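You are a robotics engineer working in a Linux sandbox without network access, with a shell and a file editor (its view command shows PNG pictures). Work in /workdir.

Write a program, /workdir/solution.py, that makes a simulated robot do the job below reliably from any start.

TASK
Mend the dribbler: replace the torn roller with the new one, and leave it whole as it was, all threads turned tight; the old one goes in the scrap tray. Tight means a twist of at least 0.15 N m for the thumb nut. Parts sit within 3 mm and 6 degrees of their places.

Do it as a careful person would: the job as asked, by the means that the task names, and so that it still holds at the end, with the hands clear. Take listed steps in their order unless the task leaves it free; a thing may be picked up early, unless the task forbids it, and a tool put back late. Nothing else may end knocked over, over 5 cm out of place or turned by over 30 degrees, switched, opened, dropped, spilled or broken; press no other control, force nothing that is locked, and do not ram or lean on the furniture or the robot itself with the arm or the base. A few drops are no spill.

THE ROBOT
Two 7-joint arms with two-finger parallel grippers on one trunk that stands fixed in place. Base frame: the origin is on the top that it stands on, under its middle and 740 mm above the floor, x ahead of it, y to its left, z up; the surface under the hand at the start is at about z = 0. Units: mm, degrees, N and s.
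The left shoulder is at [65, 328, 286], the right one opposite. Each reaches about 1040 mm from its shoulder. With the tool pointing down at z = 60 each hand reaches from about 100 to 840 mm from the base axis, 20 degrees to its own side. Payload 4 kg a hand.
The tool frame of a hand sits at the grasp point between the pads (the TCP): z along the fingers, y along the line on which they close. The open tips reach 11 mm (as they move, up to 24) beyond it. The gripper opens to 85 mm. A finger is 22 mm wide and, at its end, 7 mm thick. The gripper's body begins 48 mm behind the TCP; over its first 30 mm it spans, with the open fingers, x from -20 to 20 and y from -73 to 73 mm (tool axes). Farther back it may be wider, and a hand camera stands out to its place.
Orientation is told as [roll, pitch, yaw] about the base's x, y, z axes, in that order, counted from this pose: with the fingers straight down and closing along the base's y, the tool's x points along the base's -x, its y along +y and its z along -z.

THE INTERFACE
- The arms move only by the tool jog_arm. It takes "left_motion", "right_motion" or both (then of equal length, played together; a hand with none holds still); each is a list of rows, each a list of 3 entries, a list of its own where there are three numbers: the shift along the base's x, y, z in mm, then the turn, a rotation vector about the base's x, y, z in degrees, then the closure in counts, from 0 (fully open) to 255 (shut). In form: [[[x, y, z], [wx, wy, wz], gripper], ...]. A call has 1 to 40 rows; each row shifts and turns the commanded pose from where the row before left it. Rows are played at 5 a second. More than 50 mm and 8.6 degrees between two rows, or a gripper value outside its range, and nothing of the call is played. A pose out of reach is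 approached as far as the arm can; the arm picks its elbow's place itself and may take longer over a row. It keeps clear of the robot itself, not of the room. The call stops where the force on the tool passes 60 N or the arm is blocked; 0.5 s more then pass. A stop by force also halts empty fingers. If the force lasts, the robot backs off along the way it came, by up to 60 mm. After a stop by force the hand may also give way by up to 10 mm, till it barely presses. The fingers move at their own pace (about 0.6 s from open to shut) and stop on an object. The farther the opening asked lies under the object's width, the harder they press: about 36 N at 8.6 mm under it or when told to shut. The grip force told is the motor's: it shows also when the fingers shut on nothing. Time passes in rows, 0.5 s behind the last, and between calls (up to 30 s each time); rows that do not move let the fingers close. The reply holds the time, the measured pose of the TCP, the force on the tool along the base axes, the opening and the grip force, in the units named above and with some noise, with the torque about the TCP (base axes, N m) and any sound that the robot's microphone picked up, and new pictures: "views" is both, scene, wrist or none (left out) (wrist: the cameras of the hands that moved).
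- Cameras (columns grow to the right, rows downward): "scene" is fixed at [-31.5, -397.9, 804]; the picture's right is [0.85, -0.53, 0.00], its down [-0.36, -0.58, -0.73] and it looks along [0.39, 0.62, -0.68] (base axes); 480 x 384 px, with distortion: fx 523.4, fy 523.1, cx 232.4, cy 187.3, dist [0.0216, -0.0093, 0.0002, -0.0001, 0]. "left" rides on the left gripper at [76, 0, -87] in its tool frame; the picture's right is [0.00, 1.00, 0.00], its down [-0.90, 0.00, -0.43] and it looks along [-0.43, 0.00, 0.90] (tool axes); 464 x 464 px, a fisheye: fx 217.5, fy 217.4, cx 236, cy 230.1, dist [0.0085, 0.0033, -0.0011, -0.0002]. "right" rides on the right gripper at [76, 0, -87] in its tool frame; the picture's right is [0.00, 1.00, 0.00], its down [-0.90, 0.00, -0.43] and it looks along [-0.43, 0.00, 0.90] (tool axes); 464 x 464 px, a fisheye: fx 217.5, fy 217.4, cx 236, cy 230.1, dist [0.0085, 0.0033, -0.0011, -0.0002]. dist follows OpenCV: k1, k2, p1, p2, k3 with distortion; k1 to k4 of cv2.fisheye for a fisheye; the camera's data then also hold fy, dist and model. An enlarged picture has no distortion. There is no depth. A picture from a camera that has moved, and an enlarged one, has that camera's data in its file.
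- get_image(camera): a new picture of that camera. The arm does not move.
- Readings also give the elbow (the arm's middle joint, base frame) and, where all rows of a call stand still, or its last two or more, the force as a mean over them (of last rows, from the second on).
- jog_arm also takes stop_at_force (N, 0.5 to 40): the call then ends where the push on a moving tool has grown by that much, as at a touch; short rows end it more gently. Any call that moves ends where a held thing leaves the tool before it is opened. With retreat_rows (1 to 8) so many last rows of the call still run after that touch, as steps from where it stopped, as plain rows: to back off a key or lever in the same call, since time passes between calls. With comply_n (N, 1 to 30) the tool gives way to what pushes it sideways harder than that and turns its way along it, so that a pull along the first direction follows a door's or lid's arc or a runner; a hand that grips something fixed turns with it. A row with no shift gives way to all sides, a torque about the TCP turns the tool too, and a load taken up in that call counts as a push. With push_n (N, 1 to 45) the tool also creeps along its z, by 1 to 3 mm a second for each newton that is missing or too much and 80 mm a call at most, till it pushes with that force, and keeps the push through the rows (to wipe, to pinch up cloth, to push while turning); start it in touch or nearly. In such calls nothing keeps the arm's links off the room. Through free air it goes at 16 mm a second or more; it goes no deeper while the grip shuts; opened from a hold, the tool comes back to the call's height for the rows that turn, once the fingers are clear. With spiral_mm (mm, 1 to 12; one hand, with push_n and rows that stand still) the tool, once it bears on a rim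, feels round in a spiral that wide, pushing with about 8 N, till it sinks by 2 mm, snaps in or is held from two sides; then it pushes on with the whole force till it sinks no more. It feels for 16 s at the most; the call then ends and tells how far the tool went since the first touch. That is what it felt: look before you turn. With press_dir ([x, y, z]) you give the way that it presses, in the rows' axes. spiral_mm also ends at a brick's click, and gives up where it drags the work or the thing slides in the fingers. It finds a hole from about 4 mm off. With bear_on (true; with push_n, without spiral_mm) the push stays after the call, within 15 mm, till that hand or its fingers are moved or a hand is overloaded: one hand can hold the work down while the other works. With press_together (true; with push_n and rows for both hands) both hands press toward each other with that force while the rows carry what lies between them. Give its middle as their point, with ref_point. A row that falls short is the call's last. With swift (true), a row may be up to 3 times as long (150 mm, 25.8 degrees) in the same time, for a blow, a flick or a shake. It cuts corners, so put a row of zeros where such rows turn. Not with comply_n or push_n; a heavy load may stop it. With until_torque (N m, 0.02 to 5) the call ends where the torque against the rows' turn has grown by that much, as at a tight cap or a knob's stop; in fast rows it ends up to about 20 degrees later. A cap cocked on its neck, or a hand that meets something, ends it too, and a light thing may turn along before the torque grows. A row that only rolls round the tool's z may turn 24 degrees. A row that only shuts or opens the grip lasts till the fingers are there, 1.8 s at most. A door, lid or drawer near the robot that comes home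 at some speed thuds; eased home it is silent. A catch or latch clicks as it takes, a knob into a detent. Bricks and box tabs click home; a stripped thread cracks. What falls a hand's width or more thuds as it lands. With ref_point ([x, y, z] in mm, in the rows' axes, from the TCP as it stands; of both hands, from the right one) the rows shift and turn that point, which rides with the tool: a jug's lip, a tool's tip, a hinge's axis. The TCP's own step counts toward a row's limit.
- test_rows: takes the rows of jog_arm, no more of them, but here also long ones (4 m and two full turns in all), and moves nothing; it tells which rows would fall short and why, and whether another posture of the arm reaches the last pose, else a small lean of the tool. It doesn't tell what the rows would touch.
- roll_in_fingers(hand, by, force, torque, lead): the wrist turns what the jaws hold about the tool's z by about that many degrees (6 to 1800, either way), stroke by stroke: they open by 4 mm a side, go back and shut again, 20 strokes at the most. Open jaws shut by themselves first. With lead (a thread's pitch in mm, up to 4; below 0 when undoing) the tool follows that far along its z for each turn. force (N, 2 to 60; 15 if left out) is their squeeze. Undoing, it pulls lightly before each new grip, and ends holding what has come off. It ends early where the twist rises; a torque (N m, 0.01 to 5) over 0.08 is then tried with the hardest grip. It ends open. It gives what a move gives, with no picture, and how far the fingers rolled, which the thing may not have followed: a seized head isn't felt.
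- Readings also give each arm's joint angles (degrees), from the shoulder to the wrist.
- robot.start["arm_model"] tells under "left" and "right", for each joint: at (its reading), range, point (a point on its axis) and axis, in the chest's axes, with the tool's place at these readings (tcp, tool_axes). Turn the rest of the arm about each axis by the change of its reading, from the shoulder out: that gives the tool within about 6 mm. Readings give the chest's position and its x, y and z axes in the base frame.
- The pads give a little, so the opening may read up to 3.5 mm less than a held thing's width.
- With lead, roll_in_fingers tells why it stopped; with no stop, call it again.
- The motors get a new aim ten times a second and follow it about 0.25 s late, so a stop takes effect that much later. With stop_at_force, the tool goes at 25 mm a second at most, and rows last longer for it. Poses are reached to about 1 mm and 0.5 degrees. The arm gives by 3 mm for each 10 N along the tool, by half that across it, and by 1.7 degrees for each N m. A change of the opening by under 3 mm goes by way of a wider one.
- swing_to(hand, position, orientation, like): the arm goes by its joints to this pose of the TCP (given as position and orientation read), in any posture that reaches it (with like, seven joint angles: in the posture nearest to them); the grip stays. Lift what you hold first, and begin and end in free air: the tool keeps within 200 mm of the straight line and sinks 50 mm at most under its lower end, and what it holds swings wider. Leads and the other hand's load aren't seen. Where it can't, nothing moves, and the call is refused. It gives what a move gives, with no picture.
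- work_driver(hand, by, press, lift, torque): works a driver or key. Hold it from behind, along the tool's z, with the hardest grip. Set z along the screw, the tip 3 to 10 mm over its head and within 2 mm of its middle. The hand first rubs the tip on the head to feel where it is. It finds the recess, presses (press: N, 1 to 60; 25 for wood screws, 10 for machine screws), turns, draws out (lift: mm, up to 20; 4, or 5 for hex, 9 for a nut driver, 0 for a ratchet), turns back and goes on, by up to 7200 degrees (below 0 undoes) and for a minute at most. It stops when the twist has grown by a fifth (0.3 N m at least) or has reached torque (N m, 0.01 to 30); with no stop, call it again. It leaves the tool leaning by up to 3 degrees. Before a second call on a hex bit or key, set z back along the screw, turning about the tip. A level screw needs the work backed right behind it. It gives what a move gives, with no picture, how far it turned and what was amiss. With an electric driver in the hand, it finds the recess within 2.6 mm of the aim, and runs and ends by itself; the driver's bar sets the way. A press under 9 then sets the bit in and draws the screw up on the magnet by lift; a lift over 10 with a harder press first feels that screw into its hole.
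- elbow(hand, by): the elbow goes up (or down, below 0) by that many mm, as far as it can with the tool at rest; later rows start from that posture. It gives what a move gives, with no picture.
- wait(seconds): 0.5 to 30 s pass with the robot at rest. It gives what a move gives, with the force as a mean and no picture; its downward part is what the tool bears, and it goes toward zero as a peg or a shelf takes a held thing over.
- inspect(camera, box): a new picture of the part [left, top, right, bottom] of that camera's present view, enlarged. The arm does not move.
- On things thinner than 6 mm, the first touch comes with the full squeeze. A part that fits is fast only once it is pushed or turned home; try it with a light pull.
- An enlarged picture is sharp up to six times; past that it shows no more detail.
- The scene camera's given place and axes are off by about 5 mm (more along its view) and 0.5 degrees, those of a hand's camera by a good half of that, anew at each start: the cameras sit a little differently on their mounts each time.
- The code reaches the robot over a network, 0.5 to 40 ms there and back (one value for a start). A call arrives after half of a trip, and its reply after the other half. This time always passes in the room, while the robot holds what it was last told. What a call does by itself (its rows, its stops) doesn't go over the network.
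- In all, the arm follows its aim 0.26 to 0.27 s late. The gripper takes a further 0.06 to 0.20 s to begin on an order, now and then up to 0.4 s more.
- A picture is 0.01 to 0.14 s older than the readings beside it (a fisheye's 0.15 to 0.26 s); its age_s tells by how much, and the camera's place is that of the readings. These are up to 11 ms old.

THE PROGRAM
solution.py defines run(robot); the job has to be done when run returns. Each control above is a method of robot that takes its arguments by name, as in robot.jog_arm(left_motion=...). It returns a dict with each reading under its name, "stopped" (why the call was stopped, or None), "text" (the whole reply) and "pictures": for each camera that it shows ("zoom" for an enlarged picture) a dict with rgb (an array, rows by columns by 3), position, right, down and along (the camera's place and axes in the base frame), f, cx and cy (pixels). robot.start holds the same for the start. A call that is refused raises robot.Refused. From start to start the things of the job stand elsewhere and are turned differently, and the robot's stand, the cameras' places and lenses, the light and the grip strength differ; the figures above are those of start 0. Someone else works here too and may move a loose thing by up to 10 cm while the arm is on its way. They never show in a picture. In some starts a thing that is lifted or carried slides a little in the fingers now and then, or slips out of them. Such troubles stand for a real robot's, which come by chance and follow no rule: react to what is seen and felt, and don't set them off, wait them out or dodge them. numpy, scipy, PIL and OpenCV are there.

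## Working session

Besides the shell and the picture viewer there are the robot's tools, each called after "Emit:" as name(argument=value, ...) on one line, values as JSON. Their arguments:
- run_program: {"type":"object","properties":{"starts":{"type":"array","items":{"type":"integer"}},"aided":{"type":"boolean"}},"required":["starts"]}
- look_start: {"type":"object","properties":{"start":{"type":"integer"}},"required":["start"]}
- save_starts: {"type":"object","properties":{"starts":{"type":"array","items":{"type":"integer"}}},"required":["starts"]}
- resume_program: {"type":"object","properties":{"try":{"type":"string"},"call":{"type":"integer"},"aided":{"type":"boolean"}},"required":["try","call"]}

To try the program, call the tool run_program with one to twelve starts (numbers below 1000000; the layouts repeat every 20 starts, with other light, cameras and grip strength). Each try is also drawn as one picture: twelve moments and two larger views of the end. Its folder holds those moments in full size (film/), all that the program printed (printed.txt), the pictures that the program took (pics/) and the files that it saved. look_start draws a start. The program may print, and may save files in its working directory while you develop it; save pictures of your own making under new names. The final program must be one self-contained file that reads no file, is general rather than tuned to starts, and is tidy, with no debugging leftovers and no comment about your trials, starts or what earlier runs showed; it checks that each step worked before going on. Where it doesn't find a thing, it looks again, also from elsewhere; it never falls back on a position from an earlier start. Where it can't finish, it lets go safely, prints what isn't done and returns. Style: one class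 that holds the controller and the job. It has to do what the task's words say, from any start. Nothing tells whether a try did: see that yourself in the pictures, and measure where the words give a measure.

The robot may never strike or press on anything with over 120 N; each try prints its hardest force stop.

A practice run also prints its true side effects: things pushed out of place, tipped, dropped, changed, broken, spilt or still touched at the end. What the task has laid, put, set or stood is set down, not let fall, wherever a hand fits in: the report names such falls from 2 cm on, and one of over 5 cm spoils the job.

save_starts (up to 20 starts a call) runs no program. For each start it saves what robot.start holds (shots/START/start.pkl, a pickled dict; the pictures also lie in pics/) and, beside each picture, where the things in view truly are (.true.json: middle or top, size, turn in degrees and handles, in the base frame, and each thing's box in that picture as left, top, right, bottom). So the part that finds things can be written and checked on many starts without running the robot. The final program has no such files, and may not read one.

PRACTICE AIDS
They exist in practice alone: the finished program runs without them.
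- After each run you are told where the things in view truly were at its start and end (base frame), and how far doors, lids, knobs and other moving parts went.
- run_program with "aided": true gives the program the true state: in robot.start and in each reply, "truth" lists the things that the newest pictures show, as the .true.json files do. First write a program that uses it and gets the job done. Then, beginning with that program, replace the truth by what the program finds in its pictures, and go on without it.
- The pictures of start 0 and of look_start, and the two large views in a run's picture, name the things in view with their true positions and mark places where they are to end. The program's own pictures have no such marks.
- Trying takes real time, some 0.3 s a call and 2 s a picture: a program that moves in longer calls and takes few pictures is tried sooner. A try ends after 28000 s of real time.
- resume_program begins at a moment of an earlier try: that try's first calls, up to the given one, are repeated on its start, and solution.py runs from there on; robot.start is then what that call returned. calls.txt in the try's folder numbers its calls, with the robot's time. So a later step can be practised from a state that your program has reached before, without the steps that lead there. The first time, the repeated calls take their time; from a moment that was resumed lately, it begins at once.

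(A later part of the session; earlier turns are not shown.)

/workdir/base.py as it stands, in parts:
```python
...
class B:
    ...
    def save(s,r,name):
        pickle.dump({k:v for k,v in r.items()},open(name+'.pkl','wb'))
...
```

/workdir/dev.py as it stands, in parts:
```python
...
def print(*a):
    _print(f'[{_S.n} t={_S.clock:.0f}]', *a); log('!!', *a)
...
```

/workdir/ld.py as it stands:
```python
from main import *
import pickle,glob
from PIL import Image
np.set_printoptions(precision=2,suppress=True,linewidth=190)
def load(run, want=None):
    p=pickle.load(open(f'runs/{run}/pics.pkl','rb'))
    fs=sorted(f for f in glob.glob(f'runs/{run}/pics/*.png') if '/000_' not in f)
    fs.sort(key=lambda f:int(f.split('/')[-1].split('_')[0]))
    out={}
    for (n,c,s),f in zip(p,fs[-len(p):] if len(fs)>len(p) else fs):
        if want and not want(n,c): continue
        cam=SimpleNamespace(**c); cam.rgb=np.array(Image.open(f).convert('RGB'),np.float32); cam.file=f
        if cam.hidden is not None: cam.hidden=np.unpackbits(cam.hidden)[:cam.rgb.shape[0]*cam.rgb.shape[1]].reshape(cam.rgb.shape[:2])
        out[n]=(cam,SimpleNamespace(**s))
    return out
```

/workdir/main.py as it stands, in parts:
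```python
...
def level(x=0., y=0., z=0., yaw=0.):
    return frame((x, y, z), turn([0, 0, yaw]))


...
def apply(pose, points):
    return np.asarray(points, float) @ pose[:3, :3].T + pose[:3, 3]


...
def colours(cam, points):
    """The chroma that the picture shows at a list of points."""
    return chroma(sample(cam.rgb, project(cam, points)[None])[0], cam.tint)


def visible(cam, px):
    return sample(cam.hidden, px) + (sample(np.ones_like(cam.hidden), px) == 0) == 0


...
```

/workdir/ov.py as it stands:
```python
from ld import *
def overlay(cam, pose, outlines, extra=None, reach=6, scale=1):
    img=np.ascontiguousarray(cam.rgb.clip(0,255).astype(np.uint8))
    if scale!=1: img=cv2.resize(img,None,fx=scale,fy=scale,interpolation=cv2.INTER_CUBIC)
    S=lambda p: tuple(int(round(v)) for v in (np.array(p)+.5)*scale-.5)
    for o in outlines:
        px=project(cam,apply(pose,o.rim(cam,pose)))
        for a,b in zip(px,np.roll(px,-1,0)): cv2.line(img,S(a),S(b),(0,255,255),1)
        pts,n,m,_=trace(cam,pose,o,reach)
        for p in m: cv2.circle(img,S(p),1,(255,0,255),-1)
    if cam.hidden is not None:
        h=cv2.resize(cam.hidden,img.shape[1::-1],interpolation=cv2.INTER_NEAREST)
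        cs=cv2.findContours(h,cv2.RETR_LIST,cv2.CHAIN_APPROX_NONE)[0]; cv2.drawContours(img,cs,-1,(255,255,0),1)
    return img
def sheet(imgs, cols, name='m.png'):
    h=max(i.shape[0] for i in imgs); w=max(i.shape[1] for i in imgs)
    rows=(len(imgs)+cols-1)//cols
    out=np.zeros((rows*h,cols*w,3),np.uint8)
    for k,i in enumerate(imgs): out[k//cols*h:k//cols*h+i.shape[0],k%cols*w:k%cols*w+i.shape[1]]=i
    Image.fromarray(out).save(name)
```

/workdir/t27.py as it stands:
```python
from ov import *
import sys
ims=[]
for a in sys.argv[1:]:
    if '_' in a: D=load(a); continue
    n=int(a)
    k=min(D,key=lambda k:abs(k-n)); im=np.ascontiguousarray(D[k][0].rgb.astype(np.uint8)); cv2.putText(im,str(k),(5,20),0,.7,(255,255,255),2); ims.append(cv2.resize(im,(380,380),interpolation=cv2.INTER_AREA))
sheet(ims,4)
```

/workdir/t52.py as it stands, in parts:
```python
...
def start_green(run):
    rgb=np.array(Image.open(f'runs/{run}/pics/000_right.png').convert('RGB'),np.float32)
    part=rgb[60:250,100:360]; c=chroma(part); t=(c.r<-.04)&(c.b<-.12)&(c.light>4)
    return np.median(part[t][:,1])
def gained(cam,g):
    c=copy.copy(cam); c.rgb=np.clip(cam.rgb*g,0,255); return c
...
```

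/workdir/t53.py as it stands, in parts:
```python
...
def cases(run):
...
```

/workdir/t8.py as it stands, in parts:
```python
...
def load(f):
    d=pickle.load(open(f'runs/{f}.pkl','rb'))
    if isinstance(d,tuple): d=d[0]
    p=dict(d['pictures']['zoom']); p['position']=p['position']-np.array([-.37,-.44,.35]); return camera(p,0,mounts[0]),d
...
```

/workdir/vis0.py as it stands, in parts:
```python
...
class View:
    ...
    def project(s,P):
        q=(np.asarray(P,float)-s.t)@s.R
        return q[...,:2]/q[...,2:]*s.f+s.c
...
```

View /workdir/m.png

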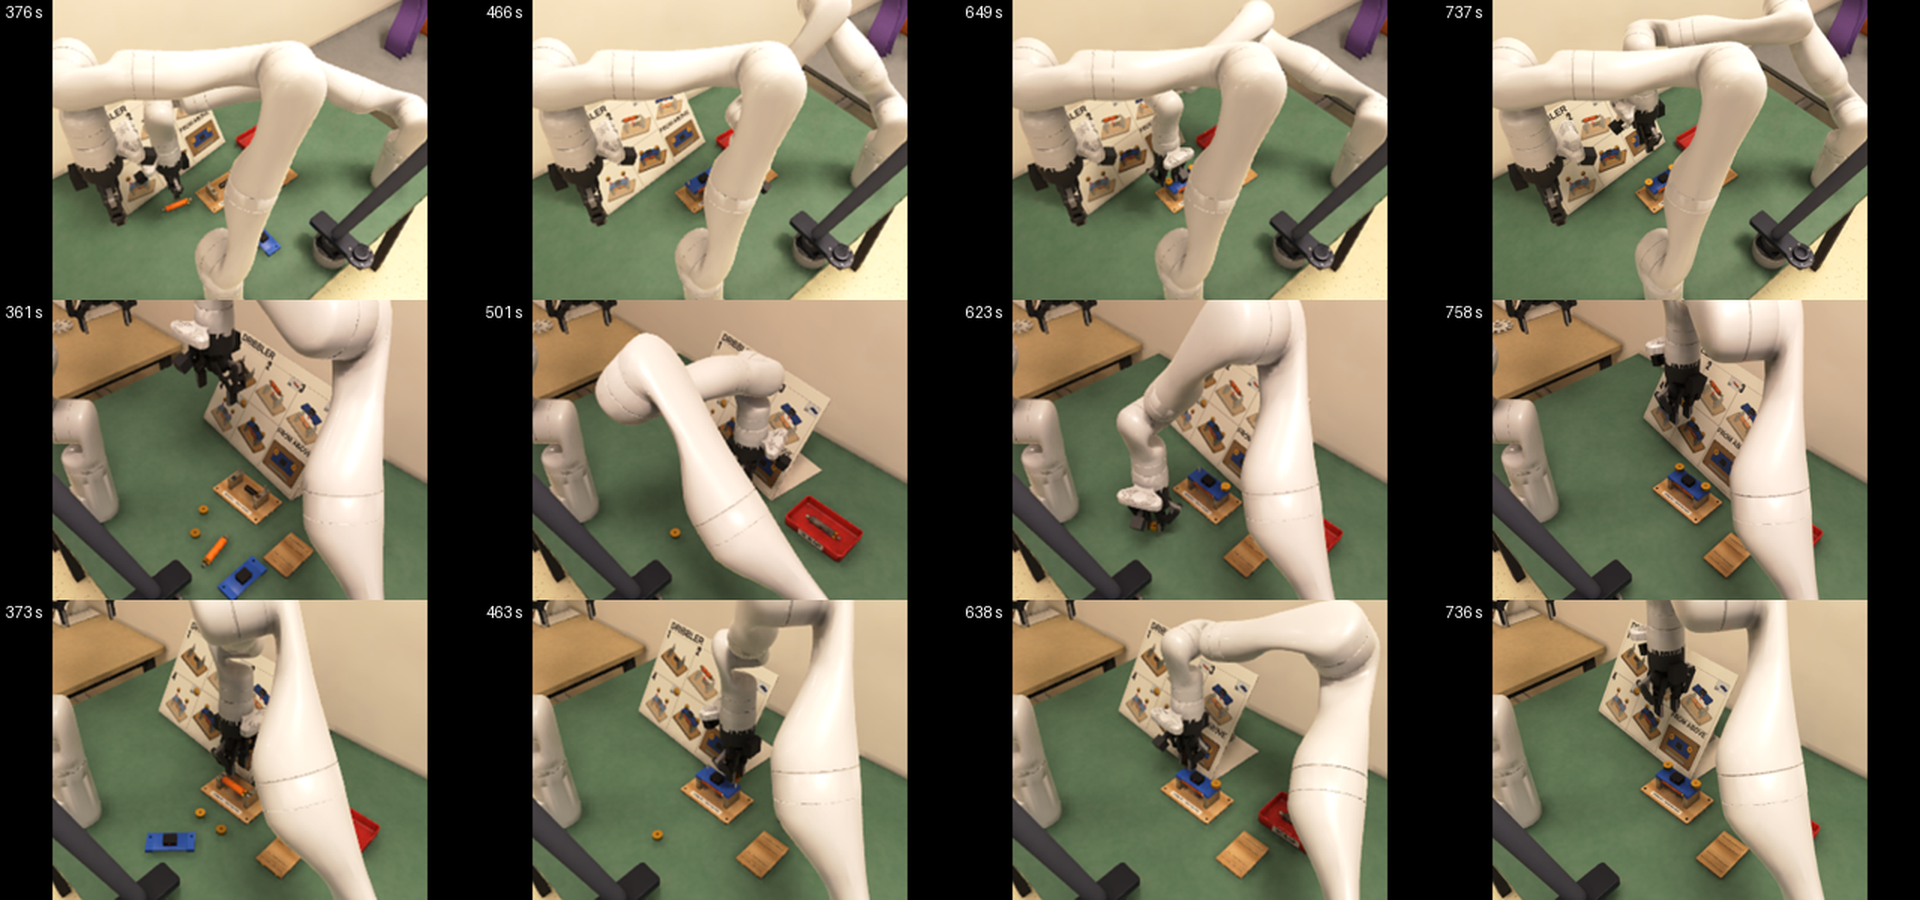

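Emit:
run_program(starts=[48,42,296,269,219,283,277,271,40,279,231,230], aided=true)

```text
start 48: the program ran to its end; ended at 852 s after 495 calls; force stops 0; side effects: none; picture: runs/046_start48/film.png
truly, at the start (base frame, mm): new roller middle [428.0, 157.0, 9.0], turned -68.0 degrees; bearing bridge middle [360.0, 100.0, 58.0], turned -90.0 degrees; thumb nut middle [372.0, 146.0, 62.0], turned -90.0 degrees; thumb nut middle [372.0, 54.0, 62.0], turned -90.0 degrees; torn roller middle [349.0, 100.0, 40.0], turned -90.0 degrees; scrap top [445.0, -135.0, 4.0], turned -90.0 degrees; scrap tray middle [445.0, -135.0, 15.0], turned -90.0 degrees; leaflet middle [625.0, 126.0, 133.0], turned -89.0 degrees; roller rest middle [300.0, -90.0, 6.0], turned -90.0 degrees
truly, at the end (base frame, mm): new roller middle [349.0, 100.0, 40.0], turned -90.0 degrees; bearing bridge middle [361.0, 99.0, 58.0], turned -90.0 degrees; thumb nut middle [372.0, 146.0, 62.0], turned -127.0 degrees; thumb nut middle [372.0, 54.0, 62.0], turned -123.0 degrees; torn roller middle [448.0, -134.0, 13.0], turned -90.0 degrees; scrap top [445.0, -135.0, 4.0], turned -90.0 degrees; leaflet middle [625.0, 126.0, 133.0], turned -89.0 degrees; roller rest middle [300.0, -90.0, 6.0], turned -90.0 degrees; scrap tray middle [445.0, -135.0, 15.0], turned -90.0 degrees
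[222 t=414] Trying again: the new roller is not where it seemed to be.
[278 t=487] Trying again: the bridge has moved.
[289 t=499] Trying again: the bridge is not where it was.
[493 t=849] The dribbler is mended.
[495 t=852] end

start 42: the program ran to its end; ended at 774 s after 416 calls; force stops 0; side effects: none; picture: runs/046_start42/film.png
truly, at the start (base frame, mm): new roller middle [382.0, 10.0, 9.0], turned 153.0 degrees; bearing bridge middle [325.0, -99.0, 58.0], turned -45.0 degrees; thumb nut middle [301.0, -58.0, 62.0], turned -45.0 degrees; thumb nut middle [366.0, -123.0, 62.0], turned -45.0 degrees; torn roller middle [318.0, -107.0, 40.0], turned -45.0 degrees; scrap top [552.0, -205.0, 4.0], turned -45.0 degrees; leaflet middle [424.0, 151.0, 133.0], turned -51.0 degrees; roller rest middle [417.0, -276.0, 6.0], turned -45.0 degrees; scrap tray middle [552.0, -205.0, 15.0], turned -45.0 degrees
truly, at the end (base frame, mm): new roller middle [317.0, -106.0, 40.0], turned -45.0 degrees; bearing bridge middle [326.0, -99.0, 58.0], turned -45.0 degrees; thumb nut middle [301.0, -58.0, 62.0], turned 159.0 degrees; thumb nut middle [366.0, -123.0, 62.0], turned -175.0 degrees; torn roller middle [552.0, -204.0, 13.0], turned -45.0 degrees; scrap top [552.0, -205.0, 4.0], turned -45.0 degrees; leaflet middle [424.0, 151.0, 133.0], turned -51.0 degrees; roller rest middle [417.0, -276.0, 6.0], turned -45.0 degrees; scrap tray middle [552.0, -205.0, 15.0], turned -45.0 degrees
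[230 t=437] Trying again: the bridge slipped out of the fingers.
[414 t=771] The dribbler is mended.
[416 t=774] end

start 296: the program ran to its end; ended at 700 s after 377 calls; force stops 0; side effects: none; picture: runs/046_start296/film.png
truly, at the start (base frame, mm): new roller middle [395.0, -17.0, 9.0], turned -176.0 degrees; bearing bridge middle [360.0, 100.0, 58.0], turned -90.0 degrees; thumb nut middle [372.0, 146.0, 62.0], turned -90.0 degrees; thumb nut middle [372.0, 54.0, 62.0], turned -90.0 degrees; scrap top [445.0, -135.0, 4.0], turned -90.0 degrees; leaflet middle [621.0, 119.0, 133.0], turned -90.0 degrees; scrap tray middle [445.0, -135.0, 15.0], turned -90.0 degrees; roller rest middle [300.0, -90.0, 6.0], turned -90.0 degrees
truly, at the end (base frame, mm): new roller middle [349.0, 101.0, 40.0], turned -90.0 degrees; bearing bridge middle [359.0, 100.0, 58.0], turned -90.0 degrees; thumb nut middle [372.0, 146.0, 62.0], turned -111.0 degrees; thumb nut middle [372.0, 54.0, 62.0], turned -120.0 degrees; torn roller middle [447.0, -135.0, 13.0], turned -90.0 degrees; scrap top [445.0, -135.0, 4.0], turned -90.0 degrees; leaflet middle [621.0, 119.0, 133.0], turned -90.0 degrees; roller rest middle [300.0, -90.0, 6.0], turned -90.0 degrees; scrap tray middle [445.0, -135.0, 15.0], turned -90.0 degrees
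[375 t=698] The dribbler is mended.
[377 t=700] end

start 269: the program ran to its end; ended at 735 s after 387 calls; force stops 0; side effects: none; picture: runs/046_start269/film.png
truly, at the start (base frame, mm): new roller middle [207.0, 133.0, 9.0], turned 114.0 degrees; bearing bridge middle [360.0, 100.0, 58.0], turned -90.0 degrees; thumb nut middle [372.0, 146.0, 62.0], turned -90.0 degrees; thumb nut middle [372.0, 54.0, 62.0], turned -90.0 degrees; torn roller middle [349.0, 100.0, 40.0], turned -90.0 degrees; scrap top [445.0, -135.0, 4.0], turned -90.0 degrees; leaflet middle [535.0, 278.0, 133.0], turned -91.0 degrees; roller rest middle [300.0, -90.0, 6.0], turned -90.0 degrees; scrap tray middle [445.0, -135.0, 15.0], turned -90.0 degrees
truly, at the end (base frame, mm): new roller middle [349.0, 101.0, 40.0], turned -90.0 degrees; bearing bridge middle [360.0, 101.0, 58.0], turned -91.0 degrees; thumb nut middle [372.0, 146.0, 62.0], turned -125.0 degrees; thumb nut middle [372.0, 54.0, 62.0], turned -137.0 degrees; torn roller middle [445.0, -135.0, 13.0], turned -90.0 degrees; scrap top [445.0, -135.0, 4.0], turned -90.0 degrees; leaflet middle [535.0, 278.0, 133.0], turned -91.0 degrees; roller rest middle [300.0, -90.0, 6.0], turned -90.0 degrees; scrap tray middle [445.0, -135.0, 15.0], turned -90.0 degrees
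[385 t=732] The dribbler is mended.
[387 t=735] end

start 219: the program ran to its end; ended at 710 s after 390 calls; force stops 0; side effects: none; picture: runs/046_start219/film.png
truly, at the start (base frame, mm): new roller middle [335.0, 178.0, 18.0], turned 162.0 degrees; bearing bridge middle [360.0, 100.0, 58.0], turned -90.0 degrees; thumb nut middle [372.0, 146.0, 62.0], turned -90.0 degrees; thumb nut middle [372.0, 54.0, 62.0], turned -90.0 degrees; scrap top [445.0, -135.0, 4.0], turned -90.0 degrees; leaflet middle [549.0, 276.0, 133.0], turned -80.0 degrees; scrap tray middle [445.0, -135.0, 15.0], turned -90.0 degrees; roller rest middle [300.0, -90.0, 6.0], turned -90.0 degrees
truly, at the end (base frame, mm): new roller middle [350.0, 100.0, 40.0], turned -90.0 degrees; bearing bridge middle [360.0, 100.0, 58.0], turned -90.0 degrees; thumb nut middle [372.0, 54.0, 62.0], turned 107.0 degrees; thumb nut middle [372.0, 146.0, 62.0], turned -143.0 degrees; torn roller middle [443.0, -135.0, 13.0], turned -90.0 degrees; scrap top [445.0, -135.0, 4.0], turned -90.0 degrees; leaflet middle [549.0, 276.0, 133.0], turned -80.0 degrees; roller rest middle [300.0, -90.0, 6.0], turned -90.0 degrees; scrap tray middle [445.0, -135.0, 15.0], turned -90.0 degrees
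[243 t=418] Trying again: the thumb nut has moved.
[388 t=708] The dribbler is mended.
[390 t=710] end

start 283: the program ran to its end; ended at 896 s after 494 calls; force stops 0; side effects: none; picture: runs/046_start283/film.png
truly, at the start (base frame, mm): new roller middle [425.0, 90.0, 9.0], turned -101.0 degrees; bearing bridge middle [360.0, 100.0, 58.0], turned -90.0 degrees; thumb nut middle [372.0, 146.0, 62.0], turned -90.0 degrees; thumb nut middle [372.0, 54.0, 62.0], turned -90.0 degrees; torn roller middle [349.0, 100.0, 40.0], turned -90.0 degrees; scrap top [445.0, -135.0, 4.0], turned -90.0 degrees; leaflet middle [586.0, 190.0, 133.0], turned -83.0 degrees; roller rest middle [300.0, -90.0, 6.0], turned -90.0 degrees; scrap tray middle [445.0, -135.0, 15.0], turned -90.0 degrees
truly, at the end (base frame, mm): new roller middle [349.0, 100.0, 40.0], turned -90.0 degrees; bearing bridge middle [360.0, 101.0, 58.0], turned -90.0 degrees; thumb nut middle [372.0, 146.0, 62.0], turned -135.0 degrees; thumb nut middle [372.0, 54.0, 62.0], turned -131.0 degrees; torn roller middle [447.0, -135.0, 13.0], turned -90.0 degrees; scrap top [445.0, -135.0, 4.0], turned -90.0 degrees; leaflet middle [586.0, 190.0, 133.0], turned -83.0 degrees; roller rest middle [300.0, -90.0, 6.0], turned -90.0 degrees; scrap tray middle [445.0, -135.0, 15.0], turned -90.0 degrees
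[227 t=403] Trying again: the new roller does not sit right.
[261 t=452] Trying again: the new roller does not sit right.
[305 t=513] Trying again: the bridge is not where it was.
[492 t=893] The dribbler is mended.
[494 t=896] end

start 277: the program ran to its end; ended at 736 s after 405 calls; force stops 0; side effects: none; picture: runs/046_start277/film.png
truly, at the start (base frame, mm): new roller middle [395.0, 148.0, 9.0], turned -101.0 degrees; bearing bridge middle [310.0, 50.0, 58.0], turned -90.0 degrees; thumb nut middle [322.0, 96.0, 62.0], turned -90.0 degrees; thumb nut middle [322.0, 4.0, 62.0], turned -90.0 degrees; torn roller middle [299.0, 50.0, 40.0], turned -90.0 degrees; scrap top [395.0, -185.0, 4.0], turned -90.0 degrees; leaflet middle [543.0, 123.0, 133.0], turned -91.0 degrees; scrap tray middle [395.0, -185.0, 15.0], turned -90.0 degrees; roller rest middle [250.0, -140.0, 6.0], turned -90.0 degrees
truly, at the end (base frame, mm): new roller middle [299.0, 51.0, 40.0], turned -90.0 degrees; bearing bridge middle [310.0, 49.0, 58.0], turned -90.0 degrees; thumb nut middle [322.0, 96.0, 62.0], turned -162.0 degrees; thumb nut middle [322.0, 4.0, 62.0], turned -146.0 degrees; torn roller middle [393.0, -186.0, 13.0], turned -90.0 degrees; scrap top [395.0, -185.0, 4.0], turned -90.0 degrees; leaflet middle [543.0, 123.0, 133.0], turned -91.0 degrees; roller rest middle [250.0, -140.0, 6.0], turned -90.0 degrees; scrap tray middle [395.0, -185.0, 15.0], turned -90.0 degrees
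[195 t=355] Trying again: the new roller is not where it was.
[403 t=733] The dribbler is mended.
[405 t=736] end

start 271: the program ran to its end; ended at 732 s after 390 calls; force stops 0; side effects: none; picture: runs/046_start271/film.png
truly, at the start (base frame, mm): new roller middle [461.0, -8.0, 9.0], turned -95.0 degrees; bearing bridge middle [360.0, 100.0, 58.0], turned -90.0 degrees; thumb nut middle [372.0, 146.0, 62.0], turned -90.0 degrees; thumb nut middle [372.0, 54.0, 62.0], turned -90.0 degrees; torn roller middle [349.0, 100.0, 40.0], turned -90.0 degrees; scrap top [173.0, -97.0, 4.0], turned 91.0 degrees; roller rest middle [300.0, -90.0, 6.0], turned -90.0 degrees; leaflet middle [615.0, 177.0, 133.0], turned -88.0 degrees; scrap tray middle [173.0, -97.0, 15.0], turned 91.0 degrees
truly, at the end (base frame, mm): new roller middle [349.0, 101.0, 40.0], turned -90.0 degrees; bearing bridge middle [360.0, 100.0, 58.0], turned -90.0 degrees; thumb nut middle [372.0, 146.0, 62.0], turned -126.0 degrees; thumb nut middle [372.0, 54.0, 62.0], turned -176.0 degrees; torn roller middle [174.0, -97.0, 13.0], turned -88.0 degrees; scrap top [173.0, -97.0, 4.0], turned 91.0 degrees; leaflet middle [615.0, 177.0, 133.0], turned -88.0 degrees; roller rest middle [300.0, -90.0, 6.0], turned -90.0 degrees; scrap tray middle [173.0, -97.0, 15.0], turned 91.0 degrees
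[388 t=729] The dribbler is mended.
[390 t=732] end

start 40: the program ran to its end; ended at 889 s after 534 calls; force stops 0; side effects: none; picture: runs/046_start40/film.png
truly, at the start (base frame, mm): new roller middle [471.0, 82.0, 9.0], turned 40.0 degrees; bearing bridge middle [360.0, 100.0, 58.0], turned -90.0 degrees; thumb nut middle [372.0, 146.0, 62.0], turned -90.0 degrees; thumb nut middle [372.0, 54.0, 62.0], turned -90.0 degrees; torn roller middle [349.0, 100.0, 40.0], turned -90.0 degrees; scrap top [445.0, -135.0, 4.0], turned -90.0 degrees; leaflet middle [612.0, 300.0, 133.0], turned -91.0 degrees; roller rest middle [300.0, -90.0, 6.0], turned -90.0 degrees; scrap tray middle [445.0, -135.0, 15.0], turned -90.0 degrees
truly, at the end (base frame, mm): new roller middle [349.0, 100.0, 40.0], turned -90.0 degrees; bearing bridge middle [360.0, 101.0, 58.0], turned -90.0 degrees; thumb nut middle [372.0, 54.0, 62.0], turned -130.0 degrees; thumb nut middle [372.0, 146.0, 62.0], turned 37.0 degrees; scrap top [445.0, -135.0, 4.0], turned -90.0 degrees; leaflet middle [612.0, 300.0, 133.0], turned -91.0 degrees; roller rest middle [300.0, -90.0, 6.0], turned -90.0 degrees; scrap tray middle [445.0, -135.0, 15.0], turned -90.0 degrees
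[65 t=140] Trying again: the thumb nut slipped out of the fingers.
[91 t=172] Trying again: the thumb nut slipped out of the fingers.
[348 t=598] Trying again: the thumb nut has moved.
[425 t=695] Trying again: the thumb nut slipped out of the fingers.
[532 t=886] The dribbler is mended.
[534 t=888] end

start 279: the program ran to its end; ended at 727 s after 387 calls; force stops 0; side effects: none; picture: runs/046_start279/film.png
truly, at the start (base frame, mm): new roller middle [335.0, 178.0, 18.0], turned 162.0 degrees; bearing bridge middle [360.0, 100.0, 58.0], turned -90.0 degrees; thumb nut middle [372.0, 146.0, 62.0], turned -90.0 degrees; thumb nut middle [372.0, 54.0, 62.0], turned -90.0 degrees; torn roller middle [349.0, 100.0, 40.0], turned -90.0 degrees; scrap top [445.0, -135.0, 4.0], turned -90.0 degrees; leaflet middle [549.0, 276.0, 133.0], turned -80.0 degrees; scrap tray middle [445.0, -135.0, 15.0], turned -90.0 degrees; roller rest middle [300.0, -90.0, 6.0], turned -90.0 degrees
truly, at the end (base frame, mm): new roller middle [349.0, 101.0, 40.0], turned -90.0 degrees; bearing bridge middle [360.0, 101.0, 58.0], turned -90.0 degrees; thumb nut middle [372.0, 146.0, 62.0], turned -130.0 degrees; thumb nut middle [372.0, 54.0, 62.0], turned -142.0 degrees; torn roller middle [447.0, -134.0, 13.0], turned -90.0 degrees; scrap top [445.0, -135.0, 4.0], turned -90.0 degrees; leaflet middle [549.0, 276.0, 133.0], turned -80.0 degrees; roller rest middle [300.0, -90.0, 6.0], turned -90.0 degrees; scrap tray middle [445.0, -135.0, 15.0], turned -90.0 degrees
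[314 t=575] Trying again: the thumb nut slipped out of the fingers.
[385 t=724] The dribbler is mended.
[387 t=727] end

start 231: the program ran to its end; ended at 673 s after 366 calls; force stops 0; side effects: none; picture: runs/046_start231/film.png
truly, at the start (base frame, mm): new roller middle [461.0, -8.0, 9.0], turned -95.0 degrees; bearing bridge middle [360.0, 100.0, 58.0], turned -90.0 degrees; thumb nut middle [372.0, 146.0, 62.0], turned -90.0 degrees; thumb nut middle [372.0, 54.0, 62.0], turned -90.0 degrees; torn roller middle [349.0, 100.0, 40.0], turned -90.0 degrees; scrap top [173.0, -97.0, 4.0], turned 91.0 degrees; leaflet middle [615.0, 177.0, 133.0], turned -88.0 degrees; roller rest middle [300.0, -90.0, 6.0], turned -90.0 degrees; scrap tray middle [173.0, -97.0, 15.0], turned 91.0 degrees
truly, at the end (base frame, mm): new roller middle [349.0, 100.0, 40.0], turned -90.0 degrees; bearing bridge middle [359.0, 100.0, 58.0], turned -90.0 degrees; thumb nut middle [372.0, 146.0, 62.0], turned -129.0 degrees; thumb nut middle [372.0, 54.0, 62.0], turned -168.0 degrees; torn roller middle [170.0, -97.0, 13.0], turned -89.0 degrees; scrap top [173.0, -97.0, 4.0], turned 91.0 degrees; leaflet middle [615.0, 177.0, 133.0], turned -88.0 degrees; roller rest middle [300.0, -90.0, 6.0], turned -90.0 degrees; scrap tray middle [173.0, -97.0, 15.0], turned 91.0 degrees
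[364 t=670] The dribbler is mended.
[366 t=673] end

start 230: the program ran to its end; ended at 746 s after 421 calls; force stops 0; side effects: none; picture: runs/046_start230/film.png
truly, at the start (base frame, mm): new roller middle [320.0, 86.0, 18.0], turned 84.0 degrees; bearing bridge middle [360.0, 100.0, 58.0], turned -90.0 degrees; thumb nut middle [372.0, 146.0, 62.0], turned -90.0 degrees; thumb nut middle [372.0, 54.0, 62.0], turned -90.0 degrees; scrap top [445.0, -135.0, 4.0], turned -90.0 degrees; leaflet middle [534.0, 278.0, 133.0], turned -87.0 degrees; roller rest middle [300.0, -90.0, 6.0], turned -90.0 degrees; scrap tray middle [445.0, -135.0, 15.0], turned -90.0 degrees
truly, at the end (base frame, mm): new roller middle [349.0, 101.0, 40.0], turned -90.0 degrees; bearing bridge middle [361.0, 99.0, 58.0], turned -90.0 degrees; thumb nut middle [372.0, 146.0, 62.0], turned 68.0 degrees; thumb nut middle [372.0, 54.0, 62.0], turned -136.0 degrees; torn roller middle [444.0, -136.0, 13.0], turned -90.0 degrees; scrap top [445.0, -135.0, 4.0], turned -90.0 degrees; leaflet middle [534.0, 278.0, 133.0], turned -87.0 degrees; roller rest middle [300.0, -90.0, 6.0], turned -90.0 degrees; scrap tray middle [445.0, -135.0, 15.0], turned -90.0 degrees
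[317 t=567] Trying again: the thumb nut slipped out of the fingers.
[419 t=744] The dribbler is mended.
[421 t=746] end
```

```bash
cd /workdir && cp main.py solution.py; for r in 283 48 277; do echo "== $r"; grep -n -B14 "Trying again" runs/046_start$r/log.txt | grep -E "locate|inspect|fit|= |TRUTH|Trying" | cut -c1-150; done
```

```text
== 283
352-   > locate new roller . [348.5  102.96 112.32] [  0.28  -1.08 -90.  ]
356-    #224 inspect {'camera': 'right', 'box': [92, 149, 242, 299]}
359-    #227 inspect {'camera': 'right', 'box': [158, 145, 311, 298]}
360-       fit [-0.01 -2.66  1.25  0.05 -7.26 -0.03] 0.57
361-       fit [ 0.02 -9.61  1.29 -0.07  0.39 -0.02] 0.58
362-       fit [-0.02  4.35  1.25  0.07  2.92 -0.03] 0.57
363-       fit [-0.01 -1.79 -0.1   0.56 -1.22 -0.06] 0.57
364-    = [348.95  95.5   41.19] [  0.     0.48 -89.95]
365-       TRUTH new roller [349.0, 101.0, 40.0] -90.0 11
366: !! Trying again: the new roller does not sit right.
433-   > locate new roller . [349.52 100.32 111.3 ] [ -0.12  -0.48 -89.9 ]
437-    #258 inspect {'camera': 'right', 'box': [92, 144, 244, 296]}
440-    #261 inspect {'camera': 'right', 'box': [159, 143, 313, 297]}
441-       fit [-0.11 -2.63  0.36  0.26  4.01  0.08] 0.61
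442-       fit [-0.08 -9.61  0.35  0.22  2.33  0.1 ] 0.61
443-       fit [-0.11  4.37  0.35  0.23 -3.4   0.1 ] 0.61
444-       fit [ 0.01 -2.4  -0.05  0.4  -0.86 -0.05] 0.58
445-    = [348.87  94.9   40.3 ] [  0.     0.62 -89.82]
446-       TRUTH new roller [349.0, 101.0, 40.0] -90.0 11
447: !! Trying again: the new roller does not sit right.
599-        fit [-10.19  22.66   1.83  40.93   0.65  56.63] 0.28
600-        fit [ 1.21 -4.09 -0.48  0.38  0.3  -0.  ] 0.17
601-        fit [-17.9  -13.94  -6.25  -7.57   4.67 -16.3 ] 0.23
602-        fit [ 4.03 18.76  9.84 -4.39 32.36 -2.24] 0.32
603-        fit [-18.07  -7.38  -6.84  -8.     4.1  -15.66] 0.23
604-        fit [ -0.94   1.3   14.39 -11.47   4.84   6.46] 0.34
605-        fit [-1.03 10.69 -9.1  26.87  3.38 -3.35] 0.52
606-        fit [-1.22  7.82 -7.12 27.1   4.29 -4.17] 0.49
607-        fit [-4.7  14.78 -8.55 26.7   3.73 -3.6 ] 0.56
608-        fit [-0.6  -4.78 -4.49  5.02 -1.17  0.03] 0.5
609-        fit [ 2.14 -3.84 -4.93 -2.21  3.35 31.4 ] 0.03
610-        fit [ 4.63 15.26  5.07 31.75 -0.41  1.2 ] 0.3
611-        fit [ 0.02 -8.44  1.95  1.43  0.04 -1.19] 0.12
612-        fit [ -1.48  -3.48 -19.13  36.53  19.82 -13.37] 0.44
613: !! Trying again: the bridge is not where it was.
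== 48
344-     = [470.74 116.49   9.  ] [  0.    0.  111.8]
349-    = [470.74 116.49   9.  ] [  0.    0.  111.8]
352-    = [470.74 116.49  26.  ] [  0.    0.  111.8] 32 new roller
358: !! Trying again: the new roller is not where it seemed to be.
475-     #273 inspect {'camera': 'right', 'box': [152, 154, 326, 327]}
476-        fit [-1.19 -8.07  0.97  0.05  1.2  -0.21] 1.0
477-        fit [-8.17 -8.07  0.95  0.03  1.39 -0.21] 1.0
478-        fit [ 5.79 -8.07  1.01  0.15  1.16 -0.14] 1.0
479-     = [210.25  31.11   0.95] [ 0.03  1.39 -0.21]
480-        TRUTH bearing bridge [210.0, 31.0, 13.0] -90.0 0
483-     = [211.1   31.09  35.94] [ 0.03  1.39 -0.21] 46 bridge
487-    #278 inspect {'camera': 'right', 'box': [155, 145, 318, 308]}
488-       fit [0. 0. 0. 0. 0. 0.] 0.0
489: !! Trying again: the bridge has moved.
562-        fit [-12.8   -9.67 -44.6   35.22   0.78   0.94] 1.0
563-        fit [-1.76  0.06 -3.74 -0.87 -4.    0.49] 0.87
564-        fit [-19.75  -9.71 -44.49 -34.43   0.09   1.05] 1.0
565-        fit [-26.75  -9.71 -44.5  -34.44   0.06   1.06] 1.0
566-        fit [-12.75  -9.71 -44.49 -34.42   0.09   1.05] 1.0
567-        fit [-1.8   0.18 -3.85 -1.23 -3.94  0.63] 0.87
568-        fit [-19.76  -9.69 -44.52   0.08  35.29   1.13] 1.0
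569-        fit [-25.49  -9.69 -48.53   0.09  35.28   1.13] 1.0
570-        fit [-14.03  -9.69 -40.51   0.08  35.29   1.13] 1.0
571-        fit [-1.77  0.12 -3.83 -1.07 -3.84  0.56] 0.87
572-        fit [-19.79  -9.7  -44.57   0.68 -34.46   0.9 ] 1.0
573-        fit [-25.53  -9.69 -40.56   0.68 -34.46   0.9 ] 1.0
574-        fit [-14.06  -9.69 -48.59   0.68 -34.46   0.91] 1.0
575-        fit [-1.78  0.12 -3.77 -1.01 -4.09  0.55] 0.87
576: !! Trying again: the bridge is not where it was.
== 277
296-   > locate new roller . [298.56  52.6  111.22] [  0.    -0.08 -89.9 ]
302-    #192 inspect {'camera': 'right', 'box': [90, 148, 242, 301]}
305-    #195 inspect {'camera': 'right', 'box': [158, 145, 313, 300]}
306-       fit [ 0.03 -2.78  0.83  0.29 -4.95 -0.03] 0.54
307-       fit [ 0.04 -9.8   0.82  0.3   2.34 -0.01] 0.53
308-       fit [ 0.02  4.24  0.85  0.28 -4.62 -0.03] 0.54
309-       fit [ 0.01  3.14  0.06 -0.13  1.88  0.06] 0.53
310: !! Trying again: the new roller is not where it was.
```

```bash
cd /workdir && python3 t27.py 046_start283 224 227 302 305 046_start277 192 195 046_start48 286 289
```

```text
(no output)
```

View /workdir/m.png

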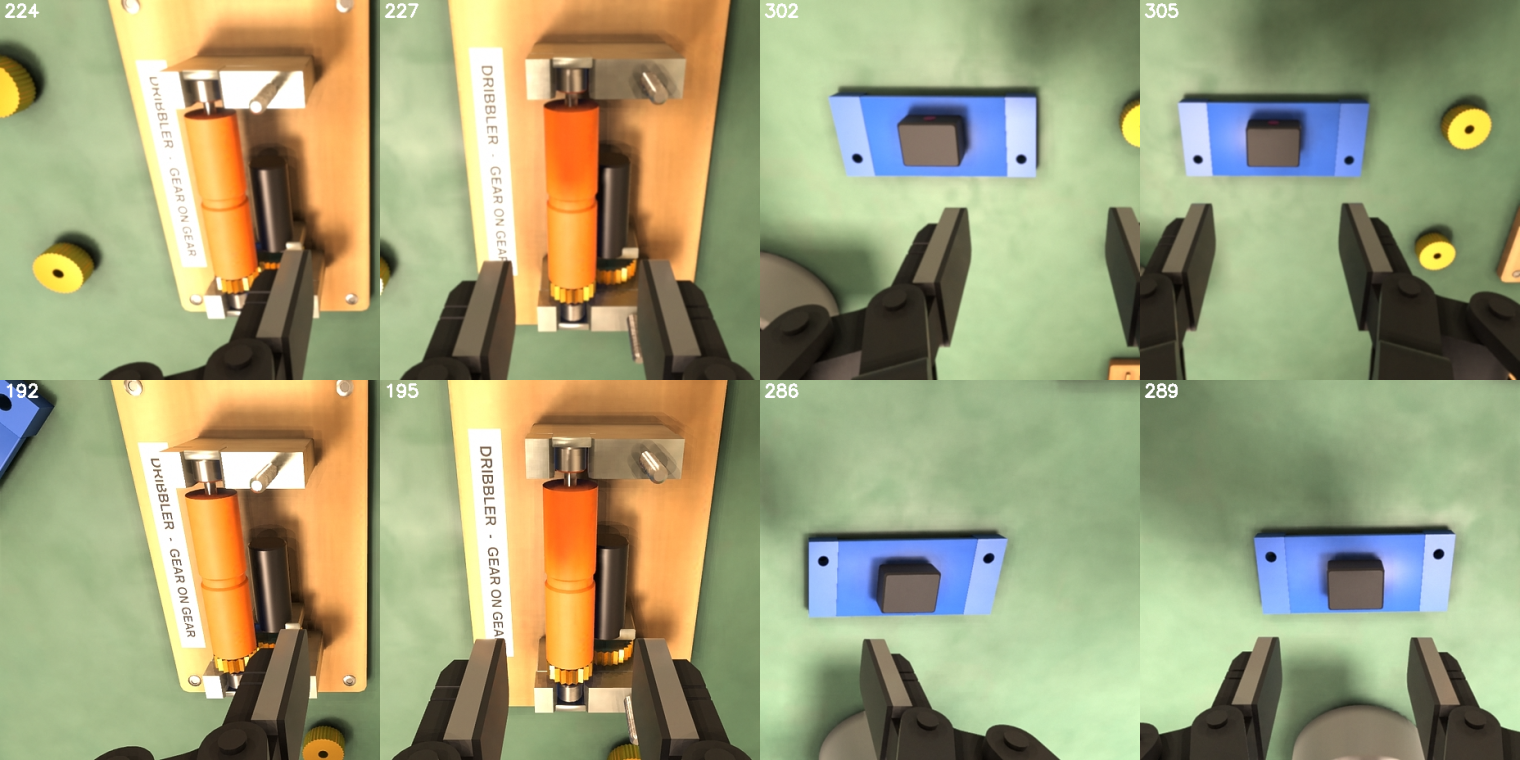

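```bash
cd /workdir && sed -i "s/runs=\[f'040_start{k}' for k in range(44,56)\].*/runs=[f'046_start{k}' for k in (48,42,296,269,219,283,277,271,40,279,231,230)]/" t53.py t52.py && cat > t54.py <<'EOF'
import sys; sys.argv=sys.argv[:1]
from t53 import *
runs=[f'046_start{k}' for k in (48,42,296,269,219,283,277,271,40,279,231,230)]
S=collections.defaultdict(list)
for run in runs:
    D=load(run,lambda n,c:c['dist'] is None); g0=start_green(run)
    for kind,name,ins,ref in cases(run):
        name=name or D[ins[0]][1].load
        if name!='new roller': continue
        t=[t for t in D[ins[-1]][1].truth if t['name']==name]
        if not t: continue
        ref=ref@level((np.array(t[0]['centre'])-ref[:3,3])@ref[:3,0])
        for n in ins:
            for L in (g0,205):
                cam=gained(D[n][0],L/g0); eye=apply(inv(ref),cam.pose[:3,3]); a0=np.arctan2(eye[2],eye[1])
                def add(key,pts):
                    px=project(cam,pts); ok=visible(cam,px[None])[0]; c=colours(cam,pts)
                    S[key].append(np.column_stack([c.r,c.b,c.light,c.green])[ok])
                add('rubber',apply(ref,[[s,9*np.cos(a),9*np.sin(a)] for s in range(-32,27,3) for a in a0+np.linspace(-1,1,11)]))
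                add('gear',apply(ref,[[s,8*np.cos(a),8*np.sin(a)] for s in (33,34,35) for a in a0+np.linspace(-.8,.8,41)]))
                if kind=='loc' and ref[2,3]>35:
                    add('wood',apply(D[n][1].dribbler,[[x,y,8] for x in (-30,-27,30,35,40) for y in range(-30,31,3)]))
S={k:np.vstack(v) for k,v in S.items()}; pickle.dump(S,open('t54.pkl','wb'))
img=np.full((1000,1500,3),255,np.uint8)
for j,(k,col) in enumerate((('rubber',(230,60,0)),('gear',(0,140,0)),('wood',(0,0,220)))):
    a=S[k]; cl=a[:,2]>5.55; print(k,len(a),cl.mean())
    for r,b,l,g in a[~cl][::2]: cv2.circle(img,(int(j*500+60+r*280),int(80-b*250)),1,col,-1)
    for r,b,l,g in a[cl][::1]: cv2.circle(img,(int(j*500+60+r*280),int(580-b*250)),1,col,-1)
    for y0 in (80,580):
        for v in np.arange(0,1.5,.2):
            cv2.line(img,(int(j*500+60+v*280),y0-60),(int(j*500+60+v*280),y0+400),(170,170,170)); cv2.putText(img,f'{v:.1f}',(int(j*500+50+v*280),y0-62),0,.4,(0,0,0))
            cv2.line(img,(j*500+40,int(y0+v*250)),(j*500+480,int(y0+v*250)),(170,170,170)); cv2.putText(img,f'{-v:.1f}',(j*500+5,int(y0+v*250)),0,.4,(0,0,0))
Image.fromarray(img).save('m.png')
EOF
python3 t54.py
```

```text
rubber 32910 0.6745062291096932
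gear 16680 0.2976019184652278
wood 7138 0.5362846735780331
```

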